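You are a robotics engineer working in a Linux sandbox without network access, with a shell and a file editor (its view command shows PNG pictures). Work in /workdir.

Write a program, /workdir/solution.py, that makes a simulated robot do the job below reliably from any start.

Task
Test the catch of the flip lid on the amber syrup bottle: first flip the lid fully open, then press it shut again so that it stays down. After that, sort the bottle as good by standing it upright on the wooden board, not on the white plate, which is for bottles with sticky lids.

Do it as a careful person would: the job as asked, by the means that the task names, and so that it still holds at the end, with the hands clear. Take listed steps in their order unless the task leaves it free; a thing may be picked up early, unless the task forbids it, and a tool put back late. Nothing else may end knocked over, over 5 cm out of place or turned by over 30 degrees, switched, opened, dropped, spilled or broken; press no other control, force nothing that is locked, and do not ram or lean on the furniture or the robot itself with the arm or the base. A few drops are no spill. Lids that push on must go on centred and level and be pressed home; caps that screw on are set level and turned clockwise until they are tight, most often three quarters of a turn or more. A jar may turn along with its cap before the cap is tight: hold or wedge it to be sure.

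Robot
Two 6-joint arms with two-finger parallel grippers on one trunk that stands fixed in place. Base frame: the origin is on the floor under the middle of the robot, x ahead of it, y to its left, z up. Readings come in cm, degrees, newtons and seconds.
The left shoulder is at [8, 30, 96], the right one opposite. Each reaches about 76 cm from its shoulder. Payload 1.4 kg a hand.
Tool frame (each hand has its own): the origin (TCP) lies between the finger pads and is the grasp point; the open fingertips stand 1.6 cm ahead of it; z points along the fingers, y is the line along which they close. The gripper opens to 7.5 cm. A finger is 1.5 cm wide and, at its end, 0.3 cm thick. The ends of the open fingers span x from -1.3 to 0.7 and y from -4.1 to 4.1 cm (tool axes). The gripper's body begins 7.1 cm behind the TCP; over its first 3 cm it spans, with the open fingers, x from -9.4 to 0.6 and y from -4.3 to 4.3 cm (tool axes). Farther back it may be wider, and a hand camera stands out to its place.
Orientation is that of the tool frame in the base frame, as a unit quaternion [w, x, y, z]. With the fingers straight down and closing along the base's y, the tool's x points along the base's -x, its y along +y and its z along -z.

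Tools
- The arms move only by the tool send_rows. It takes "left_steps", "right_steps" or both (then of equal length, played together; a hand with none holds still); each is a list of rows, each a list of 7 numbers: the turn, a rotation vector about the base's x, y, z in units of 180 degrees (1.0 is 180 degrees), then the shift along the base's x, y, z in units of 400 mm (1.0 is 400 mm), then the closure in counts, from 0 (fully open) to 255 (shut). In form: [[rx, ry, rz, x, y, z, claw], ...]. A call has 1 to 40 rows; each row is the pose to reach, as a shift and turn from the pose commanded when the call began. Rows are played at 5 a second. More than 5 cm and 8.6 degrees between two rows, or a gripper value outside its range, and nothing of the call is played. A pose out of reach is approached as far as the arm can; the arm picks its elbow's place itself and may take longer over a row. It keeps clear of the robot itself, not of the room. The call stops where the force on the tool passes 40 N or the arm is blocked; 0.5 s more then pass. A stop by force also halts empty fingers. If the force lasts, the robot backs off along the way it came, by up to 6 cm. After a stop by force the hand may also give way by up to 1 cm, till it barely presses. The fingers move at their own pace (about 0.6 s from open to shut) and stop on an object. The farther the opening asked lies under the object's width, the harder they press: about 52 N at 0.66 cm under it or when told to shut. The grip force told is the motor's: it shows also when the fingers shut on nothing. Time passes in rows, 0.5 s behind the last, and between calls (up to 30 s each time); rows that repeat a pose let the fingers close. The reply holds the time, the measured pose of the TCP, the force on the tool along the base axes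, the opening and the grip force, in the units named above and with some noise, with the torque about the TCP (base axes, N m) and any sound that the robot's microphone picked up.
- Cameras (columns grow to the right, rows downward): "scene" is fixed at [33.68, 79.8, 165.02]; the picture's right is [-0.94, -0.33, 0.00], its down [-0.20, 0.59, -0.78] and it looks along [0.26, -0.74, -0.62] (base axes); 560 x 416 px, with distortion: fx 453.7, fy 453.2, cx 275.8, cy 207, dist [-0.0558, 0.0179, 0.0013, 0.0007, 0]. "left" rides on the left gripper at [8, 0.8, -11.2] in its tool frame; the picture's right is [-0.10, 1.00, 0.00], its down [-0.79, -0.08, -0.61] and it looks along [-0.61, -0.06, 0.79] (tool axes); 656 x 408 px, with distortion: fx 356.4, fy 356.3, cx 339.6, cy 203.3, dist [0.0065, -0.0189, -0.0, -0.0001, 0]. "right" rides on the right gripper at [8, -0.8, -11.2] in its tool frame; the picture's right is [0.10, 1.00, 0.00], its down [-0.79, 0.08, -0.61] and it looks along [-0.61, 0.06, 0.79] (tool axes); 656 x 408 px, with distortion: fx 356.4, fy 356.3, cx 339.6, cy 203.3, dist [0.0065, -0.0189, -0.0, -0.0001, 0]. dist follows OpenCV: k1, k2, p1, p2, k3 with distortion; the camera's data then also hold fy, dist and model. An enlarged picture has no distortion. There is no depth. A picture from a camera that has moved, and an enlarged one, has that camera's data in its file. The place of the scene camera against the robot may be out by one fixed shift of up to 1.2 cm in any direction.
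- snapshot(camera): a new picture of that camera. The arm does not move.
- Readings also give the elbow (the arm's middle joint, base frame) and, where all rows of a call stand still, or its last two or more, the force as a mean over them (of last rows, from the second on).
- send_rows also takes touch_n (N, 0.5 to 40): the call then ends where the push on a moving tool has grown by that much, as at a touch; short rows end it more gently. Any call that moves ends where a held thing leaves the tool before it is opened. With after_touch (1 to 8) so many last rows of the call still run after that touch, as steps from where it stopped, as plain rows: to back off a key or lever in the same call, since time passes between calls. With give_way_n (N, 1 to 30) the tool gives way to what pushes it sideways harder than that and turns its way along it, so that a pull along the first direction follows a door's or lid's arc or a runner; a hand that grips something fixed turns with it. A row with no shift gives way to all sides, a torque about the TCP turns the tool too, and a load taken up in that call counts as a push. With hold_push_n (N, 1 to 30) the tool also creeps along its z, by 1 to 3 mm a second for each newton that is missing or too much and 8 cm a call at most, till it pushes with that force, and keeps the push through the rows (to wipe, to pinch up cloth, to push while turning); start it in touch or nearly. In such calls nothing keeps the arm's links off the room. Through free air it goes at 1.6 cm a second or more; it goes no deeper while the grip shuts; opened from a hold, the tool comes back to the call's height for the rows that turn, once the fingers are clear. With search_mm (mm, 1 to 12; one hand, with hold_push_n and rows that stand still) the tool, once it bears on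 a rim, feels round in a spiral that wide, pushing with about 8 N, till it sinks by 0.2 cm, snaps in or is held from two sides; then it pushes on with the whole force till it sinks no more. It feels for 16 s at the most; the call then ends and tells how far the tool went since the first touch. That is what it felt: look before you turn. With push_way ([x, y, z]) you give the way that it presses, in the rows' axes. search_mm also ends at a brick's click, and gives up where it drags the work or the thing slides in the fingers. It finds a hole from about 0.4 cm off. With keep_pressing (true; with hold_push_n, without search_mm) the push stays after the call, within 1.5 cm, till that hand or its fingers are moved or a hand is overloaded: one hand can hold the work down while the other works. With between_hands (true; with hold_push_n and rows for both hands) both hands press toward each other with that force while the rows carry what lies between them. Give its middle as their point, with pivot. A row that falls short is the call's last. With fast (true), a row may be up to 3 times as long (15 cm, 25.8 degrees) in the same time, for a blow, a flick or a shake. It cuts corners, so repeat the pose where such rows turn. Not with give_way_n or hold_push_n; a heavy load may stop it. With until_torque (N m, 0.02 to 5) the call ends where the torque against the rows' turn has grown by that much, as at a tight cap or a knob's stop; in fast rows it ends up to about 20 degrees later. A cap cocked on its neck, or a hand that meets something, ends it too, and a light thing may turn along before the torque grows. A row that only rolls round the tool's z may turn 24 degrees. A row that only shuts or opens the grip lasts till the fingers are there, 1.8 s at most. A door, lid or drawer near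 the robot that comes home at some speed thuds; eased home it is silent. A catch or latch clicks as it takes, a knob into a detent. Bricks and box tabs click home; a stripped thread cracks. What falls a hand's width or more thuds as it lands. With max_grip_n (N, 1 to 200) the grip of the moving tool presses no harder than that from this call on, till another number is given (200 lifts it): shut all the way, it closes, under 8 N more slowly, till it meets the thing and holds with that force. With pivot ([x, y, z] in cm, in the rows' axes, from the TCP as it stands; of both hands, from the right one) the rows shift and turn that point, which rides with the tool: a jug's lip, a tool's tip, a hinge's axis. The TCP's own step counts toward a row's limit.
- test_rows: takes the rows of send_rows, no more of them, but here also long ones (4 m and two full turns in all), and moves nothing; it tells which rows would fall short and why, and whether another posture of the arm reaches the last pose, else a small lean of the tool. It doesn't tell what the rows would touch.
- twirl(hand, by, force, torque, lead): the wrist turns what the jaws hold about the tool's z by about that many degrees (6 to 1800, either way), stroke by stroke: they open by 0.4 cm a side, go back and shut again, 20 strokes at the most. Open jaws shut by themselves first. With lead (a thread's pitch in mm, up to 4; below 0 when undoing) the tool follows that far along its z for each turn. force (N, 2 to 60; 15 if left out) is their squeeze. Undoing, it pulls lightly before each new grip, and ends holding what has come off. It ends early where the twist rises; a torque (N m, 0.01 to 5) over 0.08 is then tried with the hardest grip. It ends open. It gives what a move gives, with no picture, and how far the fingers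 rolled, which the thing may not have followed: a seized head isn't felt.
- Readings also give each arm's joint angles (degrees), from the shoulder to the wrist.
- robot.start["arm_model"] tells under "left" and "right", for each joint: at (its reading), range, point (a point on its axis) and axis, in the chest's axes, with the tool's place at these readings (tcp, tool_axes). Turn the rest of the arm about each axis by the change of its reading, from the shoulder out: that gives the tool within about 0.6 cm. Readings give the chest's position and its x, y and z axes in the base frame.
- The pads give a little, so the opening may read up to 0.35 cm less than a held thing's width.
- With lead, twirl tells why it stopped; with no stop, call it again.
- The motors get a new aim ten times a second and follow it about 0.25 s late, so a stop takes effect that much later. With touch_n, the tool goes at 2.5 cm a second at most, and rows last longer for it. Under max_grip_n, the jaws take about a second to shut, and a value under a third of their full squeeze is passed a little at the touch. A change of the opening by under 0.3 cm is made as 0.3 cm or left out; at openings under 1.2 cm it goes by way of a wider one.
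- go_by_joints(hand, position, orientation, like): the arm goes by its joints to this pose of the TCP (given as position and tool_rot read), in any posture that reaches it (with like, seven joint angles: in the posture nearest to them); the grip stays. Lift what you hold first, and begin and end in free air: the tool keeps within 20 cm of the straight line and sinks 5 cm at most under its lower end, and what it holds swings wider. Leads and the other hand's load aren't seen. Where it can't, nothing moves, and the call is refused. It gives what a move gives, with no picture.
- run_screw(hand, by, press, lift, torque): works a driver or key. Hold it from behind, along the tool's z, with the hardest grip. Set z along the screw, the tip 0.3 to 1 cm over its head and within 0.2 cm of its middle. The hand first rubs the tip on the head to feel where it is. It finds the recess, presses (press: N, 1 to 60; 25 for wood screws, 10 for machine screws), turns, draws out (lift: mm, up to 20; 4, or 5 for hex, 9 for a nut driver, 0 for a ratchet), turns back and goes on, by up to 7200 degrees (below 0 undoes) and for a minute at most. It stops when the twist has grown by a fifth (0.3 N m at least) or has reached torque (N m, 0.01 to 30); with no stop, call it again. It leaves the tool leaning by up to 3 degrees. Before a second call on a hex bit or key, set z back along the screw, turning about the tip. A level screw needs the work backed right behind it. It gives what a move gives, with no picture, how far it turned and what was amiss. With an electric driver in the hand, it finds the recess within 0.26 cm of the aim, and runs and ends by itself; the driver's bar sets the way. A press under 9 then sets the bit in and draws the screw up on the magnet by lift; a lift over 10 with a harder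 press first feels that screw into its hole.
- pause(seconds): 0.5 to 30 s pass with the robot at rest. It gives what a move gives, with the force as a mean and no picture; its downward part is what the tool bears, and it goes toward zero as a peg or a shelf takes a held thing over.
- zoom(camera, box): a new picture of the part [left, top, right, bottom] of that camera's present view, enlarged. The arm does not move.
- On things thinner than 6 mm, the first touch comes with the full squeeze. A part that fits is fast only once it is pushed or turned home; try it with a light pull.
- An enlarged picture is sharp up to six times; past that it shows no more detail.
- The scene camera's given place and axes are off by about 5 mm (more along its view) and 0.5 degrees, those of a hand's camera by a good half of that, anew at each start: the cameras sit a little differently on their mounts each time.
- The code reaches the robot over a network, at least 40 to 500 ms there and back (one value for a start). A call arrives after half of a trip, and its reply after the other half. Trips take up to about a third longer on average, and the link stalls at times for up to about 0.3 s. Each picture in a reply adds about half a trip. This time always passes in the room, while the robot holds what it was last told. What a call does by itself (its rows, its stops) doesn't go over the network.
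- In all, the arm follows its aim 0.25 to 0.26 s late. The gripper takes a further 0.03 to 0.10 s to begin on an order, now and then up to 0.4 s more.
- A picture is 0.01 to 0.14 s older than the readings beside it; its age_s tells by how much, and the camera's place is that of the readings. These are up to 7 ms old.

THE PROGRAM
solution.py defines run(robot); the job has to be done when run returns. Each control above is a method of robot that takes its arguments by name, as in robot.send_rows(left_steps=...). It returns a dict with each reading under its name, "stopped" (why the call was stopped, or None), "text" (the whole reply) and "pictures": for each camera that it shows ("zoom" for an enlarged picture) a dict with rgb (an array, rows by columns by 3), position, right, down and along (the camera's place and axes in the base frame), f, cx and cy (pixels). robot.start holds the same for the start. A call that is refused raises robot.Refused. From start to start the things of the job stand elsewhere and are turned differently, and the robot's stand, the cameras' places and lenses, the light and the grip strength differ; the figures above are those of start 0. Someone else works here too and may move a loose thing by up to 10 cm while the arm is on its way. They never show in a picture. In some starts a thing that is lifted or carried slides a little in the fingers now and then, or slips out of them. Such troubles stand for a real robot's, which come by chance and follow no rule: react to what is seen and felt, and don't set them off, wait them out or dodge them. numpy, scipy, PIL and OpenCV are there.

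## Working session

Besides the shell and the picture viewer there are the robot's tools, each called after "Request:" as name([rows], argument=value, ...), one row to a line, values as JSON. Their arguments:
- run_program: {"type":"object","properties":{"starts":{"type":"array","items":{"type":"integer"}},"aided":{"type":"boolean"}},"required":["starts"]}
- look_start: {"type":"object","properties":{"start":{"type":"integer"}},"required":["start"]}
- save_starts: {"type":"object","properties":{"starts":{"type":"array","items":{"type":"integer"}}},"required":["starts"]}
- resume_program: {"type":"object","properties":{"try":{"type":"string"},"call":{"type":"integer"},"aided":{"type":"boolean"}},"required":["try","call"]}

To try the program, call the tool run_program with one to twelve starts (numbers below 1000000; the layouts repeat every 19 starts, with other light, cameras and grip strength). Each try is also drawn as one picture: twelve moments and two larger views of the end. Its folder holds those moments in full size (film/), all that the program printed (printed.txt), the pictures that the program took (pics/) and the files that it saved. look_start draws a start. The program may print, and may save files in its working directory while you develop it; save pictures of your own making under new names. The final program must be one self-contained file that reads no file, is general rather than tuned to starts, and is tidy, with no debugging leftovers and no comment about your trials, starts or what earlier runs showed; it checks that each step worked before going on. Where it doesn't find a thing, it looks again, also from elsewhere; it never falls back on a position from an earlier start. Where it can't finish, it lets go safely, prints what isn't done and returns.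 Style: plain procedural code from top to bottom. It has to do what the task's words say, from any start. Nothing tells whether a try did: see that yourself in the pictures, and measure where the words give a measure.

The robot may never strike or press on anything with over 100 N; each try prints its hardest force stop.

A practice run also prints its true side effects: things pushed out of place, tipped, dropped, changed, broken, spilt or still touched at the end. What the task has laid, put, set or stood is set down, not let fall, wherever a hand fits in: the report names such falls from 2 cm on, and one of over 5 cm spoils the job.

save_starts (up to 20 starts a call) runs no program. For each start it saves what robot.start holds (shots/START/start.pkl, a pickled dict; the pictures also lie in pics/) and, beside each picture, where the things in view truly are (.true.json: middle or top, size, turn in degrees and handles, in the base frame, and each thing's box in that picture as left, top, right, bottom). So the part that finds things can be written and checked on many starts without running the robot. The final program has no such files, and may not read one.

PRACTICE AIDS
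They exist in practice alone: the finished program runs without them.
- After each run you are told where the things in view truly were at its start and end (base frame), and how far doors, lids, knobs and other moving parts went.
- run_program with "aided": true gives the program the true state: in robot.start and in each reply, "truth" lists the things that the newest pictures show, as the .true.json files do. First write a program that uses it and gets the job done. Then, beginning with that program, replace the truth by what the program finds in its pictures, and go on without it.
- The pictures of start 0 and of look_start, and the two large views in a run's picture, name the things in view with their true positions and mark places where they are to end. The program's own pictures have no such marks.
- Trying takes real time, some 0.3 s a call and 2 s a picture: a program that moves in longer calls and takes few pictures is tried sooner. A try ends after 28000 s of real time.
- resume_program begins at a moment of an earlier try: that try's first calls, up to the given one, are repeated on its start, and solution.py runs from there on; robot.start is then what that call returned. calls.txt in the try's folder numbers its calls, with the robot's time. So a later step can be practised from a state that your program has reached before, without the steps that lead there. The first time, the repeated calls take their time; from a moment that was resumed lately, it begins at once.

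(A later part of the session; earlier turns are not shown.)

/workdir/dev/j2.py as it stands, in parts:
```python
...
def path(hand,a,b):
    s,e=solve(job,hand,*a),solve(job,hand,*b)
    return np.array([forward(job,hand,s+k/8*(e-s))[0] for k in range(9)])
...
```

Request:
run_program(starts=[100,101,102,103,104,105,106,107,108,109,110,111], aided=false)

```text
start 100: the program ran to its end; ended at 228 s after 139 calls; force stops 0; side effects: none; picture: runs/022_start100/film.png
truly, at the start (base frame, cm): cane syrup bottle flip lid middle [50.0, 1.3, 106.1], turned to -0.0 degrees (shut 0.0, open 150.0); cane syrup bottle middle [50.0, 1.3, 97.3], turned -99.0 degrees; cutting board middle [59.7, 24.8, 90.1], turned -79.0 degrees; side plate middle [65.0, -23.1, 90.0], turned 0.0 degrees; dish cabinet drawer middle [59.2, 2.5, 76.2], slid to 0.0 (shut 0.0, open 39.0)
truly, at the end (base frame, cm): cane syrup bottle flip lid middle [60.1, 25.4, 108.3], turned to -0.0 degrees (shut 0.0, open 150.0); cane syrup bottle middle [60.1, 25.4, 99.5], turned -5.0 degrees; cutting board middle [59.7, 24.8, 90.1], turned -79.0 degrees; side plate middle [65.0, -23.1, 90.0], turned 0.0 degrees
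truly, parts that move: cane syrup bottle flip lid turns from 0 (shut) to 150 (open) degrees: -0 at the start, -0 to 150 on the way, -0 at the end; dish cabinet drawer slides from 0 (shut) to 390 (open) mm: 0 at the start, 0 to 0 on the way, 0 at the end
The lid was flipped open and pressed shut, and the bottle stands on the board.

start 101: the program ran to its end; ended at 221 s after 133 calls; force stops 0; side effects: none; picture: runs/022_start101/film.png
truly, at the start (base frame, cm): cane syrup bottle flip lid middle [46.7, -11.4, 106.1], turned to -0.0 degrees (shut 0.0, open 150.0); cane syrup bottle middle [46.7, -11.4, 97.3], turned -143.0 degrees; cutting board middle [53.1, 17.6, 90.1], turned 24.0 degrees; side plate middle [60.0, -38.5, 90.0], turned 0.0 degrees; dish cabinet drawer middle [54.2, 2.5, 76.2], slid to 0.0 (shut 0.0, open 39.0)
truly, at the end (base frame, cm): cane syrup bottle flip lid middle [53.0, 17.1, 108.3], turned to -0.0 degrees (shut 0.0, open 150.0); cane syrup bottle middle [53.0, 17.1, 99.5], turned -17.0 degrees; cutting board middle [53.1, 17.6, 90.1], turned 24.0 degrees; side plate middle [60.0, -38.5, 90.0], turned 0.0 degrees
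truly, parts that move: cane syrup bottle flip lid turns from 0 (shut) to 150 (open) degrees: -0 at the start, -0 to 150 on the way, -0 at the end; dish cabinet drawer slides from 0 (shut) to 390 (open) mm: 0 at the start, 0 to 0 on the way, 0 at the end
The lid was flipped open and pressed shut, and the bottle stands on the board.

start 102: the program ran to its end; ended at 265 s after 171 calls; force stops 0; side effects: none; picture: runs/022_start102/film.png
truly, at the start (base frame, cm): cane syrup bottle flip lid middle [66.4, -10.0, 106.1], turned to -0.0 degrees (shut 0.0, open 150.0); cane syrup bottle middle [66.4, -10.0, 97.3], turned 88.0 degrees; cutting board middle [73.1, 15.3, 90.1], turned -39.0 degrees; dish cabinet drawer middle [54.2, 7.5, 76.2], slid to 0.0 (shut 0.0, open 39.0)
truly, at the end (base frame, cm): cane syrup bottle flip lid middle [74.5, 15.5, 108.3], turned to -0.0 degrees (shut 0.0, open 150.0); cane syrup bottle middle [74.5, 15.6, 99.5], turned -13.0 degrees; cutting board middle [73.1, 15.3, 90.1], turned -39.0 degrees
truly, parts that move: cane syrup bottle flip lid turns from 0 (shut) to 150 (open) degrees: -0 at the start, -0 to 150 on the way, -0 at the end; dish cabinet drawer slides from 0 (shut) to 390 (open) mm: 0 at the start, 0 to 0 on the way, 0 at the end
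The lid was flipped open and pressed shut, and the bottle stands on the board.

start 103: the program ran to its end; ended at 293 s after 143 calls; force stops 0; side effects: none; picture: runs/022_start103/film.png
truly, at the start (base frame, cm): cane syrup bottle flip lid middle [54.0, 5.2, 106.1], turned to -0.0 degrees (shut 0.0, open 150.0); cane syrup bottle middle [54.0, 5.2, 97.3], turned -48.0 degrees; cutting board middle [68.2, 35.1, 90.1], turned -1.0 degrees; side plate middle [60.0, -23.7, 90.0], turned 0.0 degrees; dish cabinet drawer middle [54.2, 2.5, 76.2], slid to 0.0 (shut 0.0, open 39.0)
truly, at the end (base frame, cm): cane syrup bottle flip lid middle [68.1, 35.3, 108.3], turned to -0.0 degrees (shut 0.0, open 150.0); cane syrup bottle middle [68.1, 35.3, 99.5], turned 4.0 degrees; cutting board middle [68.2, 35.1, 90.1], turned -1.0 degrees; side plate middle [60.0, -23.7, 90.0], turned 0.0 degrees
truly, parts that move: cane syrup bottle flip lid turns from 0 (shut) to 150 (open) degrees: -0 at the start, -0 to 150 on the way, -0 at the end; dish cabinet drawer slides from 0 (shut) to 390 (open) mm: 0 at the start, 0 to 0 on the way, 0 at the end
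The lid was flipped open and pressed shut, and the bottle stands on the board.

start 104: the program ran to its end; ended at 276 s after 146 calls; force stops 0; side effects: none; picture: runs/022_start104/film.png
truly, at the start (base frame, cm): cane syrup bottle flip lid middle [66.3, -0.1, 106.1], turned to -0.0 degrees (shut 0.0, open 150.0); cane syrup bottle middle [66.3, -0.1, 97.3], turned -29.0 degrees; cutting board middle [68.0, 25.8, 90.1], turned 64.0 degrees; side plate middle [60.0, -25.1, 90.0], turned 0.0 degrees; dish cabinet drawer middle [54.2, 7.5, 76.2], slid to 0.0 (shut 0.0, open 39.0)
truly, at the end (base frame, cm): cane syrup bottle flip lid middle [70.7, 26.9, 108.3], turned to -0.0 degrees (shut 0.0, open 150.0); cane syrup bottle middle [70.7, 26.9, 99.5], turned 1.0 degrees; cutting board middle [68.0, 25.8, 90.1], turned 64.0 degrees; side plate middle [60.0, -25.1, 90.0], turned 0.0 degrees
truly, parts that move: cane syrup bottle flip lid turns from 0 (shut) to 150 (open) degrees: -0 at the start, -0 to 150 on the way, -0 at the end; dish cabinet drawer slides from 0 (shut) to 390 (open) mm: 0 at the start, 0 to 0 on the way, 0 at the end
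The lid was flipped open and pressed shut, and the bottle stands on the board.

start 105: the program ran to its end; ended at 188 s after 124 calls; force stops 0; side effects: none; picture: runs/022_start105/film.png
truly, at the start (base frame, cm): cane syrup bottle flip lid middle [45.5, -2.6, 106.1], turned to -0.0 degrees (shut 0.0, open 150.0); cane syrup bottle middle [45.5, -2.6, 97.3], turned -20.0 degrees; cutting board middle [53.9, 22.4, 90.1], turned -58.0 degrees; side plate middle [60.0, -20.7, 90.0], turned 0.0 degrees; dish cabinet drawer middle [54.2, 2.5, 76.2], slid to 0.0 (shut 0.0, open 39.0)
truly, at the end (base frame, cm): cane syrup bottle flip lid middle [53.2, 23.5, 108.3], turned to -0.0 degrees (shut 0.0, open 150.0); cane syrup bottle middle [53.2, 23.5, 99.5], turned -7.0 degrees; cutting board middle [53.9, 22.4, 90.1], turned -58.0 degrees; side plate middle [60.0, -20.7, 90.0], turned 0.0 degrees
truly, parts that move: cane syrup bottle flip lid turns from 0 (shut) to 150 (open) degrees: -0 at the start, -0 to 150 on the way, -0 at the end; dish cabinet drawer slides from 0 (shut) to 390 (open) mm: 0 at the start, 0 to 0 on the way, 0 at the end
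The lid was flipped open and pressed shut, and the bottle stands on the board.

start 106: the program ran to its end; ended at 226 s after 127 calls; force stops 0; side effects: none; picture: runs/022_start106/film.png
truly, at the start (base frame, cm): cane syrup bottle flip lid middle [57.9, -20.5, 106.1], turned to -0.0 degrees (shut 0.0, open 150.0); cane syrup bottle middle [57.9, -20.5, 97.3], turned -49.0 degrees; cutting board middle [58.6, 7.6, 90.1], turned -85.0 degrees; side plate middle [55.3, -39.0, 90.0], turned 0.0 degrees; dish cabinet drawer middle [54.2, -2.5, 76.2], slid to 0.0 (shut 0.0, open 39.0)
truly, at the end (base frame, cm): cane syrup bottle flip lid middle [57.1, 9.6, 108.3], turned to -0.0 degrees (shut 0.0, open 150.0); cane syrup bottle middle [57.1, 9.6, 99.5], turned -22.0 degrees; cutting board middle [58.6, 7.6, 90.1], turned -85.0 degrees; side plate middle [55.3, -39.0, 90.0], turned 0.0 degrees
truly, parts that move: cane syrup bottle flip lid turns from 0 (shut) to 150 (open) degrees: -0 at the start, -0 to 150 on the way, -0 at the end; dish cabinet drawer slides from 0 (shut) to 390 (open) mm: 0 at the start, 0 to 0 on the way, 0 at the end
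The lid was flipped open and pressed shut, and the bottle stands on the board.

start 107: the program ran to its end; ended at 235 s after 133 calls; force stops 0; side effects: none; picture: runs/022_start107/film.png
truly, at the start (base frame, cm): cane syrup bottle flip lid middle [62.3, -13.5, 106.1], turned to -0.0 degrees (shut 0.0, open 150.0); cane syrup bottle middle [62.3, -13.5, 97.3], turned -31.0 degrees; cutting board middle [56.6, 24.5, 90.1], turned 107.0 degrees; side plate middle [55.0, -34.0, 90.0], turned 0.0 degrees; dish cabinet drawer middle [54.2, 2.5, 76.2], slid to 0.0 (shut 0.0, open 39.0)
truly, at the end (base frame, cm): cane syrup bottle flip lid middle [54.6, 24.0, 108.3], turned to -0.0 degrees (shut 0.0, open 150.0); cane syrup bottle middle [54.6, 24.0, 99.5], turned -10.0 degrees; cutting board middle [56.6, 24.5, 90.1], turned 107.0 degrees; side plate middle [55.0, -34.0, 90.0], turned 0.0 degrees
truly, parts that move: cane syrup bottle flip lid turns from 0 (shut) to 150 (open) degrees: -0 at the start, -0 to 150 on the way, -0 at the end; dish cabinet drawer slides from 0 (shut) to 390 (open) mm: 0 at the start, 0 to 0 on the way, 0 at the end
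The lid was flipped open and pressed shut, and the bottle stands on the board.

start 108: the program ran to its end; ended at 350 s after 191 calls; force stops 0; side effects: none; picture: runs/022_start108/film.png
truly, at the start (base frame, cm): cane syrup bottle flip lid middle [59.2, -3.2, 106.1], turned to -0.0 degrees (shut 0.0, open 150.0); cane syrup bottle middle [59.2, -3.2, 97.3], turned 50.0 degrees; cutting board middle [55.7, 24.4, 90.1], turned -68.0 degrees; side plate middle [60.0, -29.2, 90.0], turned 0.0 degrees; dish cabinet drawer middle [54.2, -2.5, 76.2], slid to 0.0 (shut 0.0, open 39.0)
truly, at the end (base frame, cm): cane syrup bottle flip lid middle [56.9, 26.3, 108.3], turned to -0.0 degrees (shut 0.0, open 150.0); cane syrup bottle middle [56.9, 26.3, 99.5], turned -12.0 degrees; cutting board middle [55.7, 24.4, 90.1], turned -68.0 degrees; side plate middle [60.0, -29.2, 90.0], turned 0.0 degrees
truly, parts that move: cane syrup bottle flip lid turns from 0 (shut) to 150 (open) degrees: -0 at the start, -0 to 150 on the way, -0 at the end; dish cabinet drawer slides from 0 (shut) to 390 (open) mm: 0 at the start, 0 to 0 on the way, 0 at the end
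Trying again: the bottle stands elsewhere now
Trying again: the bottle has slid in the fingers
The lid was flipped open and pressed shut, and the bottle stands on the board.

start 109: the program ran to its end; ended at 293 s after 166 calls; force stops 0; side effects: none; picture: runs/022_start109/film.png
truly, at the start (base frame, cm): cane syrup bottle flip lid middle [45.4, -20.5, 106.1], turned to -0.0 degrees (shut 0.0, open 150.0); cane syrup bottle middle [45.4, -20.5, 97.3], turned 79.0 degrees; cutting board middle [57.5, 16.5, 90.1], turned -128.0 degrees; side plate middle [48.3, -39.0, 90.0], turned 0.0 degrees; dish cabinet drawer middle [54.2, -2.5, 76.2], slid to 0.0 (shut 0.0, open 39.0)
truly, at the end (base frame, cm): cane syrup bottle flip lid middle [57.3, 17.4, 108.3], turned to -0.0 degrees (shut 0.0, open 150.0); cane syrup bottle middle [57.4, 17.4, 99.5], turned -13.0 degrees; cutting board middle [57.5, 16.5, 90.1], turned -128.0 degrees; side plate middle [48.3, -39.0, 90.0], turned 0.0 degrees
truly, parts that move: cane syrup bottle flip lid turns from 0 (shut) to 150 (open) degrees: -0 at the start, -0 to 150 on the way, -0 at the end; dish cabinet drawer slides from 0 (shut) to 390 (open) mm: 0 at the start, 0 to 0 on the way, 0 at the end
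The lid was flipped open and pressed shut, and the bottle stands on the board.

start 110: the program ran to its end; ended at 273 s after 154 calls; force stops 0; side effects: none; picture: runs/022_start110/film.png
truly, at the start (base frame, cm): cane syrup bottle flip lid middle [51.9, -8.2, 106.1], turned to -0.0 degrees (shut 0.0, open 150.0); cane syrup bottle middle [51.9, -8.2, 97.3], turned 84.0 degrees; cutting board middle [50.4, 16.1, 90.1], turned 120.0 degrees; side plate middle [48.2, -34.0, 90.0], turned 0.0 degrees; dish cabinet drawer middle [49.2, 2.5, 76.2], slid to 0.0 (shut 0.0, open 39.0)
truly, at the end (base frame, cm): cane syrup bottle flip lid middle [50.6, 16.6, 108.3], turned to -0.0 degrees (shut 0.0, open 150.0); cane syrup bottle middle [50.6, 16.6, 99.5], turned -16.0 degrees; cutting board middle [50.4, 16.1, 90.1], turned 120.0 degrees; side plate middle [48.2, -34.0, 90.0], turned 0.0 degrees
truly, parts that move: cane syrup bottle flip lid turns from 0 (shut) to 150 (open) degrees: -0 at the start, -0 to 150 on the way, -0 at the end; dish cabinet drawer slides from 0 (shut) to 390 (open) mm: 0 at the start, 0 to 0 on the way, 0 at the end
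The lid was flipped open and pressed shut, and the bottle stands on the board.

start 111: the program ran to its end; ended at 249 s after 134 calls; force stops 0; side effects: none; picture: runs/022_start111/film.png
truly, at the start (base frame, cm): cane syrup bottle flip lid middle [54.9, 6.2, 106.1], turned to -0.0 degrees (shut 0.0, open 150.0); cane syrup bottle middle [54.9, 6.2, 97.3], turned -5.0 degrees; cutting board middle [65.3, 29.6, 90.1], turned -72.0 degrees; dish cabinet drawer middle [49.2, 7.5, 76.2], slid to 0.0 (shut 0.0, open 39.0); side plate middle [55.0, -20.9, 90.0], turned 0.0 degrees
truly, at the end (base frame, cm): cane syrup bottle flip lid middle [65.6, 30.3, 108.3], turned to -0.0 degrees (shut 0.0, open 150.0); cane syrup bottle middle [65.6, 30.4, 99.5], turned 4.0 degrees; cutting board middle [65.3, 29.6, 90.1], turned -72.0 degrees; side plate middle [55.0, -20.9, 90.0], turned 0.0 degrees
truly, parts that move: cane syrup bottle flip lid turns from 0 (shut) to 150 (open) degrees: -0 at the start, -0 to 150 on the way, -0 at the end; dish cabinet drawer slides from 0 (shut) to 390 (open) mm: 0 at the start, 0 to 0 on the way, 0 at the end
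The lid was flipped open and pressed shut, and the bottle stands on the board.
```

View /workdir/runs/022_start108/film.png

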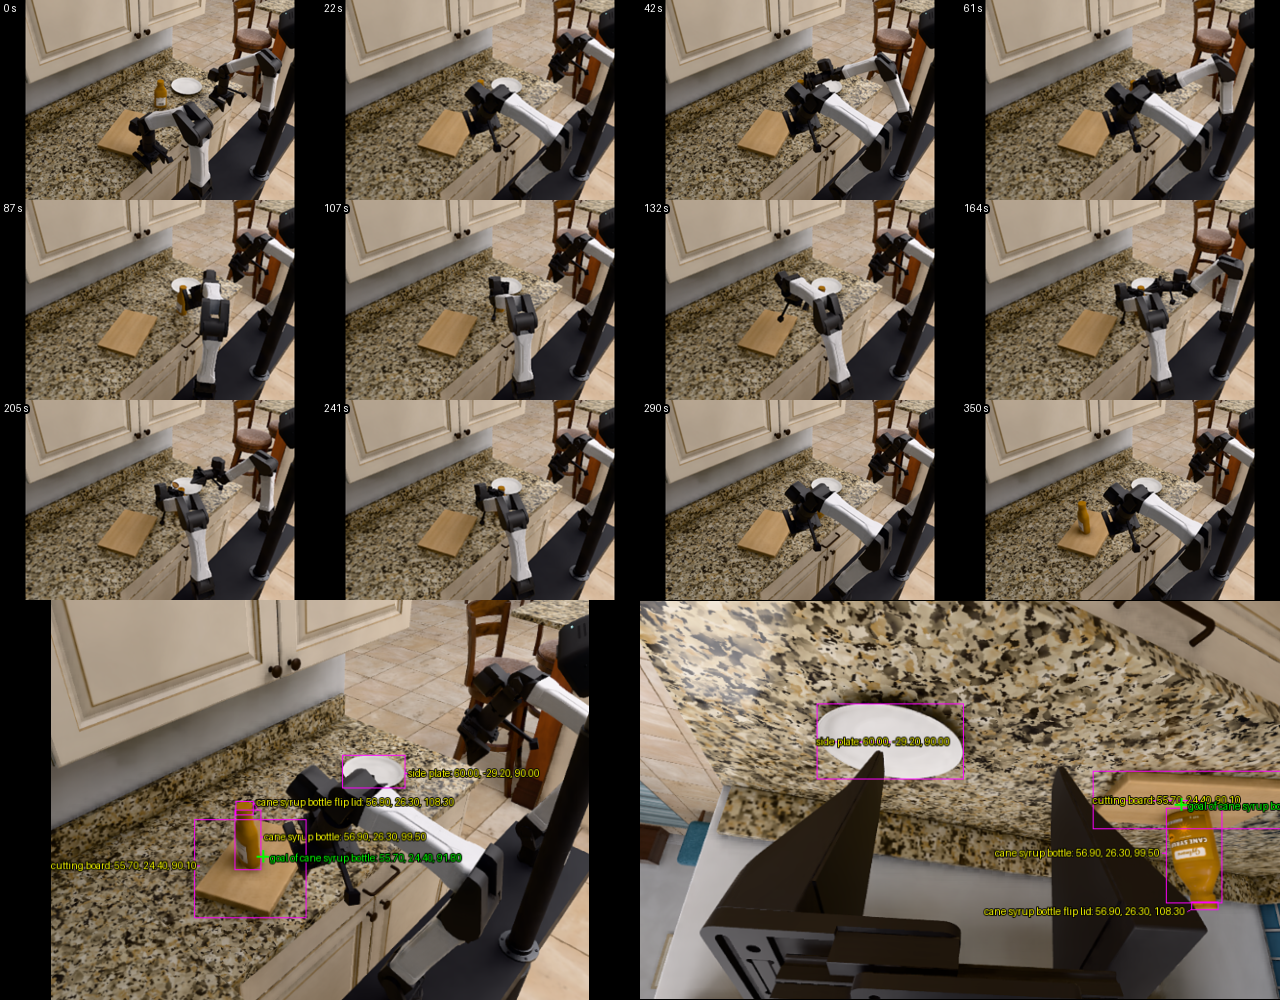

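View /workdir/runs/022_start104/film.png

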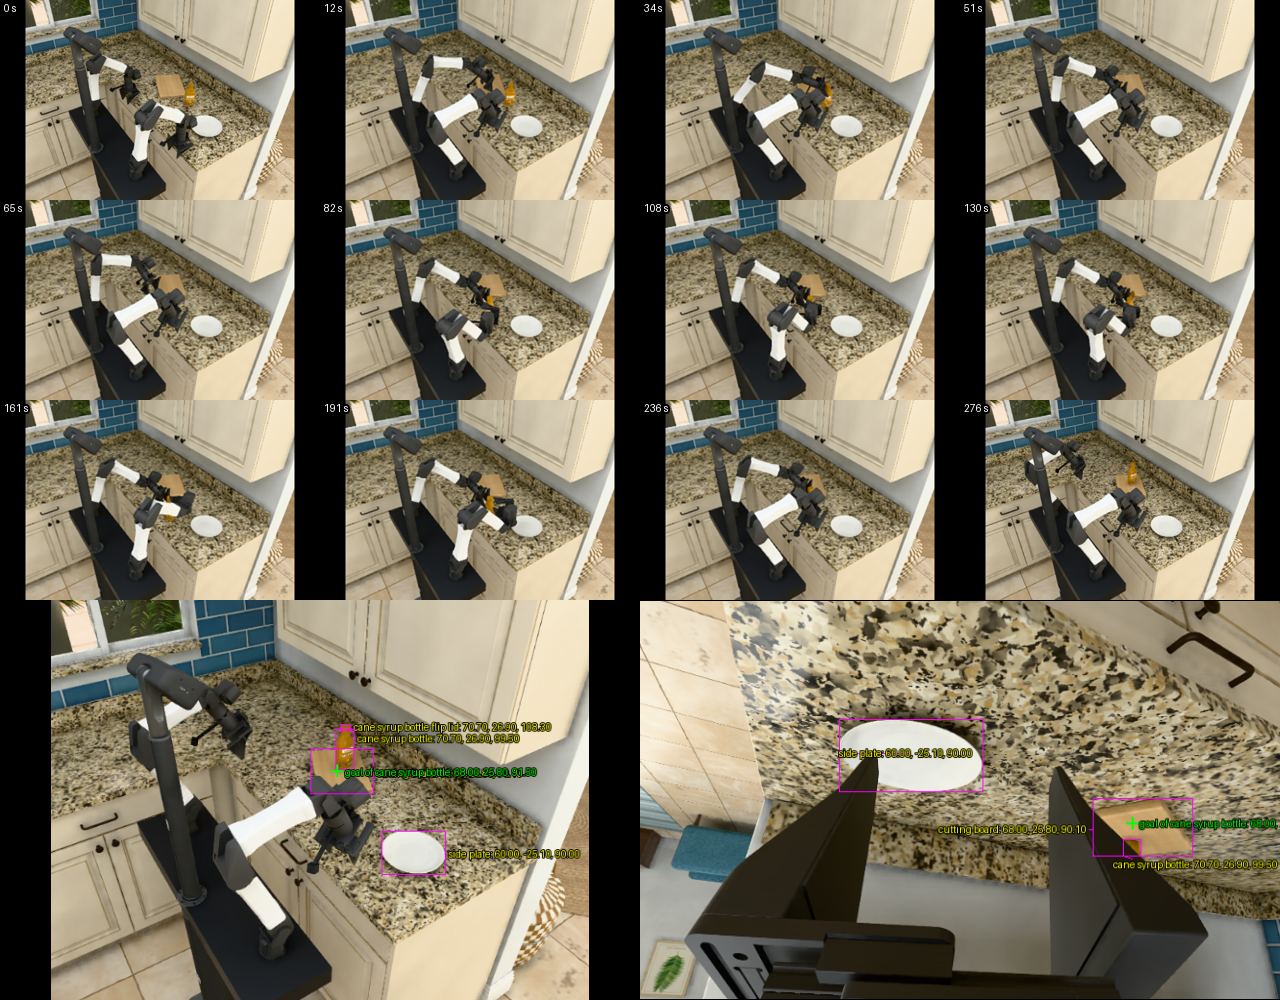

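```bash
cd /workdir/runs/022_start108; ls . pics film; cat printed.txt; sed -n 1,70p calls.txt | cut -c1-170
```

```text
.:
calls.txt
film
film.png
pics
printed.txt
solution.py

film:
00_0s.png
01_22s.png
02_42s.png
03_61s.png
04_87s.png
05_107s.png
06_132s.png
07_164s.png
08_205s.png
09_241s.png
10_290s.png
11_350s.png

pics:
000_left.json
000_left.png
000_right.json
000_right.png
000_scene.json
000_scene.png
005_scene.json
005_scene.png
006_right.json
006_right.png
007_left.json
007_left.png
010_left.json
010_left.png
014_scene.json
014_scene.png
015_right.json
015_right.png
016_left.json
016_left.png
019_right.json
019_right.png
022_right.json
022_right.png
027_scene.json
027_scene.png
049_scene.json
049_scene.png
050_right.json
050_right.png
051_left.json
051_left.png
054_left.json
054_left.png
057_left.json
057_left.png
062_scene.json
062_scene.png
080_scene.json
080_scene.png
081_right.json
081_right.png
082_left.json
082_left.png
085_left.json
085_left.png
088_left.json
088_left.png
097_right.json
097_right.png
101_right.json
101_right.png
105_right.json
105_right.png
123_right.json
123_right.png
135_right.json
135_right.png
154_right.json
154_right.png
164_scene.json
164_scene.png
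165_right.json
165_right.png
166_left.json
166_left.png
168_left.json
168_left.png
171_left.json
171_left.png
186_scene.json
186_scene.png
187_right.json
187_right.png
188_left.json
188_left.png
190_left.json
190_left.png
193_left.json
193_left.png
211_right.json
211_right.png
219_left.json
219_left.png
223_right.json
223_right.png
Trying again: the bottle stands elsewhere now
Trying again: the bottle has slid in the fingers
The lid was flipped open and pressed shut, and the bottle stands on the board.
1 2.8 s send_rows
2 4.5 s send_rows
3 6.1 s send_rows
4 6.4 s snapshot
5 8.4 s snapshot
6 9.8 s snapshot
7 17.3 s send_rows
8 17.5 s snapshot
9 19.6 s send_rows
10 22.4 s send_rows
11 22.7 s snapshot
12 24.0 s snapshot
13 25.5 s snapshot
14 33.1 s send_rows
15 33.4 s snapshot
16 35.5 s send_rows
17 36.5 s send_rows
18 36.8 s snapshot
19 39.4 s send_rows
20 40.3 s send_rows
21 41.7 s send_rows
22 42.0 s snapshot
23 45.8 s send_rows
24 48.2 s send_rows
25 51.0 s send_rows
26 52.8 s send_rows
27 55.1 s send_rows
28 57.5 s send_rows
29 59.2 s send_rows
30 61.3 s send_rows
31 63.1 s send_rows
32 66.1 s send_rows
33 67.1 s send_rows
34 68.6 s send_rows
35 69.9 s send_rows
36 71.7 s send_rows
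37 74.1 s send_rows
38 77.1 s send_rows
39 77.3 s snapshot
40 79.5 s snapshot
41 81.1 s snapshot
42 86.7 s send_rows
43 87.0 s snapshot
44 89.0 s send_rows
45 90.0 s send_rows
46 90.2 s snapshot
47 92.5 s send_rows
48 93.5 s send_rows
49 95.1 s send_rows
50 95.4 s snapshot
51 99.1 s send_rows
52 101.5 s send_rows
53 103.2 s send_rows
54 105.3 s send_rows
55 107.1 s send_rows
56 109.2 s send_rows
57 112.6 s send_rows
58 113.6 s send_rows
59 114.7 s send_rows
60 116.1 s send_rows
61 117.9 s send_rows
62 120.2 s send_rows
63 123.4 s send_rows
64 123.7 s snapshot
65 125.4 s snapshot
66 127.3 s snapshot
67 132.2 s send_rows
68 132.4 s snapshot
69 134.6 s send_rows
70 135.6 s send_rows
```

```bash
cd /workdir/runs/022_start108/pics; python3 - <<'E'
from PIL import Image, ImageDraw
names=['000_scene','005_scene','014_scene','010_left','164_scene','186_scene','168_left','190_left']
W,H=480,330
m=Image.new('RGB',(W*4,H*2))
for i,n in enumerate(names):
    im=Image.open(n+'.png').convert('RGB')
    if 'scene' in n: im=im.crop((150,110,430,310))
    im=im.resize((W,H),Image.LANCZOS); ImageDraw.Draw(im).text((4,4),n,fill=(255,255,0))
    m.paste(im,(i%4*W,i//4*H))
m.save('/workdir/w/m.png')
E
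sed -n 140,191p ../calls.txt | tr '\n' ';'
```

```text
140 261.7 s snapshot;141 263.9 s send_rows;142 264.9 s send_rows;143 265.1 s snapshot;144 267.8 s send_rows;145 268.8 s send_rows;146 270.5 s send_rows;147 274.1 s send_rows;148 276.5 s send_rows;149 277.8 s send_rows;150 279.0 s send_rows;151 280.9 s send_rows;152 282.3 s send_rows;153 284.1 s send_rows;154 286.7 s send_rows;155 289.9 s send_rows;156 290.1 s snapshot;157 291.9 s snapshot;158 293.8 s snapshot;159 298.5 s send_rows;160 298.8 s snapshot;161 300.9 s send_rows;162 301.9 s send_rows;163 302.2 s snapshot;164 304.7 s send_rows;165 305.7 s send_rows;166 306.7 s send_rows;167 308.3 s send_rows;168 312.0 s send_rows;169 314.0 s send_rows;170 315.6 s send_rows;171 317.6 s send_rows;172 319.2 s send_rows;173 320.9 s send_rows;174 322.4 s send_rows;175 324.0 s send_rows;176 325.6 s send_rows;177 327.2 s send_rows;178 329.8 s send_rows;179 330.1 s snapshot;180 334.3 s send_rows;181 335.7 s send_rows;182 336.9 s send_rows;183 338.3 s send_rows;184 340.1 s send_rows;185 341.8 s send_rows;186 342.1 s snapshot;187 344.0 s send_rows;188 345.6 s send_rows;189 346.6 s send_rows;190 346.9 s snapshot;191 350.1 s send_rows;
```

View /workdir/w/m.png

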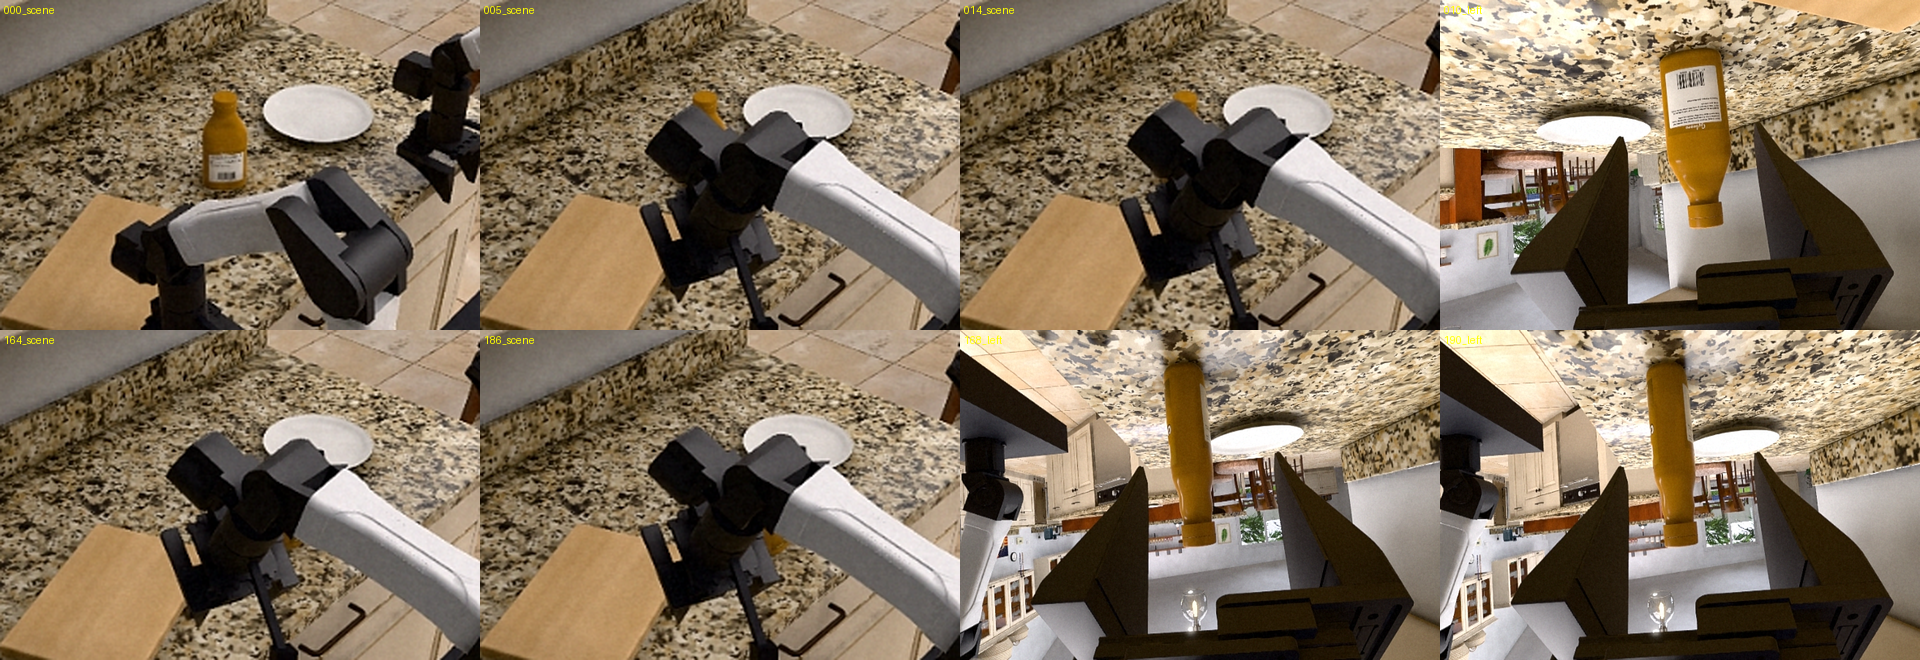

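Request:
run_program(starts=[2017,3141,7777,12345,27182,40404,65537,99991,131313,424242,700001,987654], aided=false)

```text
start 2017: the program ran to its end; ended at 231 s after 136 calls; force stops 0; side effects: none; picture: runs/023_start2017/film.png
truly, at the start (base frame, cm): cane syrup bottle flip lid middle [48.8, -8.9, 106.1], turned to -0.0 degrees (shut 0.0, open 150.0); cane syrup bottle middle [48.8, -8.9, 97.3], turned -102.0 degrees; cutting board middle [68.7, 16.9, 90.1], turned 167.0 degrees; dish cabinet drawer middle [49.2, 2.5, 76.2], slid to 0.0 (shut 0.0, open 39.0); side plate middle [63.1, -34.0, 90.0], turned 0.0 degrees
truly, at the end (base frame, cm): cane syrup bottle flip lid middle [69.0, 17.1, 108.3], turned to -0.0 degrees (shut 0.0, open 150.0); cane syrup bottle middle [69.0, 17.2, 99.5], turned -13.0 degrees; cutting board middle [68.7, 16.9, 90.1], turned 167.0 degrees; side plate middle [63.1, -34.0, 90.0], turned 0.0 degrees
truly, parts that move: cane syrup bottle flip lid turns from 0 (shut) to 150 (open) degrees: -0 at the start, -0 to 150 on the way, -0 at the end; dish cabinet drawer slides from 0 (shut) to 390 (open) mm: 0 at the start, 0 to 0 on the way, 0 at the end
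The lid was flipped open and pressed shut, and the bottle stands on the board.

start 3141: the program ran to its end; ended at 220 s after 131 calls; force stops 0; side effects: none; picture: runs/023_start3141/film.png
truly, at the start (base frame, cm): cane syrup bottle flip lid middle [46.7, -11.4, 106.1], turned to -0.0 degrees (shut 0.0, open 150.0); cane syrup bottle middle [46.7, -11.4, 97.3], turned -143.0 degrees; cutting board middle [53.1, 17.6, 90.1], turned 24.0 degrees; side plate middle [60.0, -38.5, 90.0], turned 0.0 degrees; dish cabinet drawer middle [54.2, 2.5, 76.2], slid to 0.0 (shut 0.0, open 39.0)
truly, at the end (base frame, cm): cane syrup bottle flip lid middle [51.6, 17.9, 108.3], turned to -0.0 degrees (shut 0.0, open 150.0); cane syrup bottle middle [51.6, 17.9, 99.5], turned -18.0 degrees; cutting board middle [53.1, 17.6, 90.1], turned 24.0 degrees; side plate middle [60.0, -38.5, 90.0], turned 0.0 degrees
truly, parts that move: cane syrup bottle flip lid turns from 0 (shut) to 150 (open) degrees: -0 at the start, -0 to 150 on the way, -0 at the end; dish cabinet drawer slides from 0 (shut) to 390 (open) mm: 0 at the start, 0 to 0 on the way, 0 at the end
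The lid was flipped open and pressed shut, and the bottle stands on the board.

start 7777: the program ran to its end; ended at 241 s after 130 calls; force stops 0; side effects: none; picture: runs/023_start7777/film.png
truly, at the start (base frame, cm): cane syrup bottle flip lid middle [46.7, -11.4, 106.1], turned to -0.0 degrees (shut 0.0, open 150.0); cane syrup bottle middle [46.7, -11.4, 97.3], turned -143.0 degrees; cutting board middle [53.1, 17.6, 90.1], turned 24.0 degrees; side plate middle [60.0, -38.5, 90.0], turned 0.0 degrees; dish cabinet drawer middle [54.2, 2.5, 76.2], slid to 0.0 (shut 0.0, open 39.0)
truly, at the end (base frame, cm): cane syrup bottle flip lid middle [51.3, 17.0, 108.3], turned to -0.0 degrees (shut 0.0, open 150.0); cane syrup bottle middle [51.3, 17.1, 99.5], turned -19.0 degrees; cutting board middle [53.1, 17.6, 90.1], turned 24.0 degrees; side plate middle [60.0, -38.5, 90.0], turned 0.0 degrees
truly, parts that move: cane syrup bottle flip lid turns from 0 (shut) to 150 (open) degrees: -0 at the start, -0 to 150 on the way, -0 at the end; dish cabinet drawer slides from 0 (shut) to 390 (open) mm: 0 at the start, 0 to 0 on the way, 0 at the end
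The lid was flipped open and pressed shut, and the bottle stands on the board.

start 12345: the program ran to its end; ended at 336 s after 184 calls; force stops 0; side effects: none; picture: runs/023_start12345/film.png
truly, at the start (base frame, cm): cane syrup bottle flip lid middle [45.4, -20.5, 106.1], turned to -0.0 degrees (shut 0.0, open 150.0); cane syrup bottle middle [45.4, -20.5, 97.3], turned 79.0 degrees; cutting board middle [57.5, 16.5, 90.1], turned -128.0 degrees; side plate middle [48.3, -39.0, 90.0], turned 0.0 degrees; dish cabinet drawer middle [54.2, -2.5, 76.2], slid to 0.0 (shut 0.0, open 39.0)
truly, at the end (base frame, cm): cane syrup bottle flip lid middle [59.6, 16.7, 108.3], turned to -0.0 degrees (shut 0.0, open 150.0); cane syrup bottle middle [59.6, 16.8, 99.5], turned -13.0 degrees; cutting board middle [57.5, 16.5, 90.1], turned -128.0 degrees; side plate middle [48.3, -39.0, 90.0], turned 0.0 degrees
truly, parts that move: cane syrup bottle flip lid turns from 0 (shut) to 150 (open) degrees: -0 at the start, -0 to 150 on the way, -0 at the end; dish cabinet drawer slides from 0 (shut) to 390 (open) mm: 0 at the start, 0 to 0 on the way, 0 at the end
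Trying again: the bottle stands elsewhere now
Trying again: the bottle stands elsewhere now
The lid was flipped open and pressed shut, and the bottle stands on the board.

start 27182: the program ran to its end; ended at 234 s after 148 calls; force stops 0; side effects: none; picture: runs/023_start27182/film.png
truly, at the start (base frame, cm): cane syrup bottle flip lid middle [62.3, -13.5, 106.1], turned to -0.0 degrees (shut 0.0, open 150.0); cane syrup bottle middle [62.3, -13.5, 97.3], turned -31.0 degrees; cutting board middle [56.6, 24.5, 90.1], turned 107.0 degrees; side plate middle [55.0, -34.0, 90.0], turned 0.0 degrees; dish cabinet drawer middle [54.2, 2.5, 76.2], slid to 0.0 (shut 0.0, open 39.0)
truly, at the end (base frame, cm): cane syrup bottle flip lid middle [57.0, 25.0, 108.3], turned to -0.0 degrees (shut 0.0, open 150.0); cane syrup bottle middle [57.0, 25.0, 99.5], turned -5.0 degrees; cutting board middle [56.6, 24.5, 90.1], turned 107.0 degrees; side plate middle [55.0, -34.0, 90.0], turned 0.0 degrees
truly, parts that move: cane syrup bottle flip lid turns from 0 (shut) to 150 (open) degrees: -0 at the start, -0 to 150 on the way, -0 at the end; dish cabinet drawer slides from 0 (shut) to 390 (open) mm: 0 at the start, 0 to 0 on the way, 0 at the end
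Trying again: stopped in row 12 (right hand): the held thing left the tool; the commanded pose is now the measured one
The lid was flipped open and pressed shut, and the bottle stands on the board.

start 40404: the program ran to its end; ended at 230 s after 130 calls; force stops 0; side effects: none; picture: runs/023_start40404/film.png
truly, at the start (base frame, cm): cane syrup bottle flip lid middle [45.5, -2.6, 106.1], turned to -0.0 degrees (shut 0.0, open 150.0); cane syrup bottle middle [45.5, -2.6, 97.3], turned -20.0 degrees; cutting board middle [53.9, 22.4, 90.1], turned -58.0 degrees; side plate middle [60.0, -20.7, 90.0], turned 0.0 degrees; dish cabinet drawer middle [54.2, 2.5, 76.2], slid to 0.0 (shut 0.0, open 39.0)
truly, at the end (base frame, cm): cane syrup bottle flip lid middle [54.3, 23.1, 108.3], turned to -0.0 degrees (shut 0.0, open 150.0); cane syrup bottle middle [54.3, 23.2, 99.5], turned -5.0 degrees; cutting board middle [53.9, 22.4, 90.1], turned -58.0 degrees; side plate middle [60.0, -20.7, 90.0], turned 0.0 degrees
truly, parts that move: cane syrup bottle flip lid turns from 0 (shut) to 150 (open) degrees: -0 at the start, -0 to 150 on the way, -0 at the end; dish cabinet drawer slides from 0 (shut) to 390 (open) mm: 0 at the start, 0 to 0 on the way, 0 at the end
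The lid was flipped open and pressed shut, and the bottle stands on the board.

start 65537: the program ran to its end; ended at 243 s after 151 calls; force stops 0; side effects: none; picture: runs/023_start65537/film.png
truly, at the start (base frame, cm): cane syrup bottle flip lid middle [46.7, -11.4, 106.1], turned to -0.0 degrees (shut 0.0, open 150.0); cane syrup bottle middle [46.7, -11.4, 97.3], turned -143.0 degrees; cutting board middle [53.1, 17.6, 90.1], turned 24.0 degrees; side plate middle [60.0, -38.5, 90.0], turned 0.0 degrees; dish cabinet drawer middle [54.2, 2.5, 76.2], slid to 0.0 (shut 0.0, open 39.0)
truly, at the end (base frame, cm): cane syrup bottle flip lid middle [52.8, 18.4, 108.3], turned to -0.0 degrees (shut 0.0, open 150.0); cane syrup bottle middle [52.8, 18.4, 99.5], turned -17.0 degrees; cutting board middle [53.1, 17.6, 90.1], turned 24.0 degrees; side plate middle [60.0, -38.5, 90.0], turned 0.0 degrees
truly, parts that move: cane syrup bottle flip lid turns from 0 (shut) to 150 (open) degrees: -0 at the start, -0 to 150 on the way, -0 at the end; dish cabinet drawer slides from 0 (shut) to 390 (open) mm: 0 at the start, 0 to 0 on the way, 0 at the end
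Trying again: the bottle has slid in the fingers
The lid was flipped open and pressed shut, and the bottle stands on the board.

start 99991: the program ran to its end; ended at 308 s after 194 calls; force stops 0; side effects: none; picture: runs/023_start99991/film.png
truly, at the start (base frame, cm): cane syrup bottle flip lid middle [59.2, -3.2, 106.1], turned to -0.0 degrees (shut 0.0, open 150.0); cane syrup bottle middle [59.2, -3.2, 97.3], turned 50.0 degrees; cutting board middle [55.7, 24.4, 90.1], turned -68.0 degrees; side plate middle [60.0, -29.2, 90.0], turned 0.0 degrees; dish cabinet drawer middle [54.2, -2.5, 76.2], slid to 0.0 (shut 0.0, open 39.0)
truly, at the end (base frame, cm): cane syrup bottle flip lid middle [55.6, 25.0, 108.3], turned to -0.0 degrees (shut 0.0, open 150.0); cane syrup bottle middle [55.6, 25.1, 99.5], turned -9.0 degrees; cutting board middle [55.7, 24.4, 90.1], turned -68.0 degrees; side plate middle [60.0, -29.2, 90.0], turned 0.0 degrees
truly, parts that move: cane syrup bottle flip lid turns from 0 (shut) to 150 (open) degrees: -0 at the start, -0 to 150 on the way, -0 at the end; dish cabinet drawer slides from 0 (shut) to 390 (open) mm: 0 at the start, 0 to 0 on the way, 0 at the end
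Trying again: the bottle has slid in the fingers
Trying again: stopped in row 13 (left hand): the held thing left the tool; the commanded pose is now the measured one
The lid was flipped open and pressed shut, and the bottle stands on the board.

start 131313: the program ran to its end; ended at 300 s after 159 calls; force stops 0; side effects: none; picture: runs/023_start131313/film.png
truly, at the start (base frame, cm): cane syrup bottle flip lid middle [43.7, -14.4, 106.1], turned to -0.0 degrees (shut 0.0, open 150.0); cane syrup bottle middle [43.7, -14.4, 97.3], turned -177.0 degrees; cutting board middle [52.9, 22.0, 90.1], turned 93.0 degrees; side plate middle [48.1, -29.0, 90.0], turned 0.0 degrees; dish cabinet drawer middle [49.2, 7.5, 76.2], slid to 0.0 (shut 0.0, open 39.0)
truly, at the end (base frame, cm): cane syrup bottle flip lid middle [52.7, 21.4, 108.3], turned to -0.0 degrees (shut 0.0, open 150.0); cane syrup bottle middle [52.7, 21.5, 99.5], turned -14.0 degrees; cutting board middle [52.9, 22.0, 90.1], turned 93.0 degrees; side plate middle [48.1, -29.0, 90.0], turned 0.0 degrees
truly, parts that move: cane syrup bottle flip lid turns from 0 (shut) to 150 (open) degrees: -0 at the start, -0 to 150 on the way, -0 at the end; dish cabinet drawer slides from 0 (shut) to 390 (open) mm: 0 at the start, 0 to 0 on the way, 0 at the end
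Trying again: the bottle stands elsewhere now
The lid was flipped open and pressed shut, and the bottle stands on the board.

start 424242: the program ran to its end; ended at 312 s after 173 calls; force stops 0; side effects: none; picture: runs/023_start424242/film.png
truly, at the start (base frame, cm): cane syrup bottle flip lid middle [45.5, -2.6, 106.1], turned to -0.0 degrees (shut 0.0, open 150.0); cane syrup bottle middle [45.5, -2.6, 97.3], turned -20.0 degrees; cutting board middle [53.9, 22.4, 90.1], turned -58.0 degrees; side plate middle [60.0, -20.7, 90.0], turned 0.0 degrees; dish cabinet drawer middle [54.2, 2.5, 76.2], slid to 0.0 (shut 0.0, open 39.0)
truly, at the end (base frame, cm): cane syrup bottle flip lid middle [53.0, 22.8, 108.3], turned to -0.0 degrees (shut 0.0, open 150.0); cane syrup bottle middle [53.0, 22.9, 99.5], turned -4.0 degrees; cutting board middle [53.9, 22.4, 90.1], turned -58.0 degrees; side plate middle [60.0, -20.7, 90.0], turned 0.0 degrees
truly, parts that move: cane syrup bottle flip lid turns from 0 (shut) to 150 (open) degrees: -0 at the start, -0 to 150 on the way, -0 at the end; dish cabinet drawer slides from 0 (shut) to 390 (open) mm: 0 at the start, 0 to 0 on the way, 0 at the end
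Trying again: the bottle has slid in the fingers
Trying again: the bottle has slid in the fingers
The lid was flipped open and pressed shut, and the bottle stands on the board.

start 700001: the program ran to its end; ended at 221 s after 139 calls; force stops 0; side effects: none; picture: runs/023_start700001/film.png
truly, at the start (base frame, cm): cane syrup bottle flip lid middle [48.8, -8.9, 106.1], turned to -0.0 degrees (shut 0.0, open 150.0); cane syrup bottle middle [48.8, -8.9, 97.3], turned -102.0 degrees; cutting board middle [68.7, 16.9, 90.1], turned 167.0 degrees; dish cabinet drawer middle [49.2, 2.5, 76.2], slid to 0.0 (shut 0.0, open 39.0); side plate middle [63.1, -34.0, 90.0], turned 0.0 degrees
truly, at the end (base frame, cm): cane syrup bottle flip lid middle [69.3, 17.1, 108.3], turned to -0.0 degrees (shut 0.0, open 150.0); cane syrup bottle middle [69.3, 17.2, 99.5], turned -12.0 degrees; cutting board middle [68.7, 16.9, 90.1], turned 167.0 degrees; side plate middle [63.1, -34.0, 90.0], turned 0.0 degrees
truly, parts that move: cane syrup bottle flip lid turns from 0 (shut) to 150 (open) degrees: -0 at the start, -0 to 150 on the way, -0 at the end; dish cabinet drawer slides from 0 (shut) to 390 (open) mm: 0 at the start, 0 to 0 on the way, 0 at the end
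Trying again: the bottle stands elsewhere now
The lid was flipped open and pressed shut, and the bottle stands on the board.

start 987654: the program ran to its end; ended at 331 s after 178 calls; force stops 0; side effects: none; picture: runs/023_start987654/film.png
truly, at the start (base frame, cm): cane syrup bottle flip lid middle [51.9, -8.2, 106.1], turned to -0.0 degrees (shut 0.0, open 150.0); cane syrup bottle middle [51.9, -8.2, 97.3], turned 84.0 degrees; cutting board middle [50.4, 16.1, 90.1], turned 120.0 degrees; side plate middle [48.2, -34.0, 90.0], turned 0.0 degrees; dish cabinet drawer middle [49.2, 2.5, 76.2], slid to 0.0 (shut 0.0, open 39.0)
truly, at the end (base frame, cm): cane syrup bottle flip lid middle [51.1, 17.4, 108.3], turned to -0.0 degrees (shut 0.0, open 150.0); cane syrup bottle middle [51.1, 17.4, 99.5], turned -15.0 degrees; cutting board middle [50.4, 16.1, 90.1], turned 120.0 degrees; side plate middle [48.2, -34.0, 90.0], turned 0.0 degrees
truly, parts that move: cane syrup bottle flip lid turns from 0 (shut) to 150 (open) degrees: -0 at the start, -0 to 150 on the way, -0 at the end; dish cabinet drawer slides from 0 (shut) to 390 (open) mm: 0 at the start, 0 to 0 on the way, 0 at the end
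Trying again: the bottle has slid in the fingers
The lid was flipped open and pressed shut, and the bottle stands on the board.
```

```bash
cd /workdir/runs; for s in 12345 131313 700001; do echo $s; ls 023_start$s/pics | grep png | tr '\n' ' '; echo; done
python3 - <<'E'
from PIL import Image, ImageDraw
import glob,os
W,H=330,245
m=Image.new('RGB',(W*6,H*3))
for r,s in enumerate((12345,131313,700001)):
    fs=sorted(glob.glob(f'/workdir/runs/023_start{s}/pics/*_scene.png'))[:6]
    for i,f in enumerate(fs):
        im=Image.open(f).convert('RGB'); w,h=im.size
        im=im.crop((w*0.22,h*0.22,w*0.78,h*0.78)).resize((W,H),Image.LANCZOS); ImageDraw.Draw(im).text((4,4),f'{s} '+os.path.basename(f),fill=(255,0,0))
        m.paste(im,(i*W,r*H))
m.save('/workdir/w/m.png')
E
```

```text
12345
000_left.png 000_right.png 000_scene.png 005_scene.png 006_right.png 009_right.png 012_right.png 017_scene.png 032_scene.png 033_right.png 036_right.png 039_right.png 044_scene.png 060_scene.png 061_right.png 064_right.png 066_right.png 071_scene.png 083_scene.png 084_right.png 087_left.png 090_scene.png 091_right.png 094_left.png 097_scene.png 098_right.png 100_left.png 104_left.png 111_right.png 114_right.png 118_right.png 137_right.png 149_right.png 170_right.png 180_scene.png 181_right.png 183_left.png 186_left.png 202_right.png 209_left.png 214_right.png 
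131313
000_left.png 000_right.png 000_scene.png 005_scene.png 006_right.png 009_left.png 013_scene.png 014_right.png 017_right.png 019_right.png 024_scene.png 039_scene.png 040_right.png 041_left.png 044_right.png 046_right.png 051_scene.png 065_scene.png 066_right.png 067_left.png 070_left.png 073_left.png 082_right.png 085_right.png 089_right.png 110_right.png 121_right.png 143_right.png 153_scene.png 154_right.png 155_left.png 157_left.png 160_left.png 176_right.png 184_left.png 188_right.png 
700001
000_left.png 000_right.png 000_scene.png 005_scene.png 006_right.png 007_left.png 010_left.png 014_scene.png 015_right.png 016_left.png 019_right.png 022_right.png 027_scene.png 039_scene.png 040_right.png 043_left.png 046_left.png 055_right.png 058_right.png 062_right.png 081_right.png 096_right.png 116_right.png 127_scene.png 128_right.png 129_left.png 131_left.png 137_left.png 153_right.png 161_left.png 165_right.png 
```

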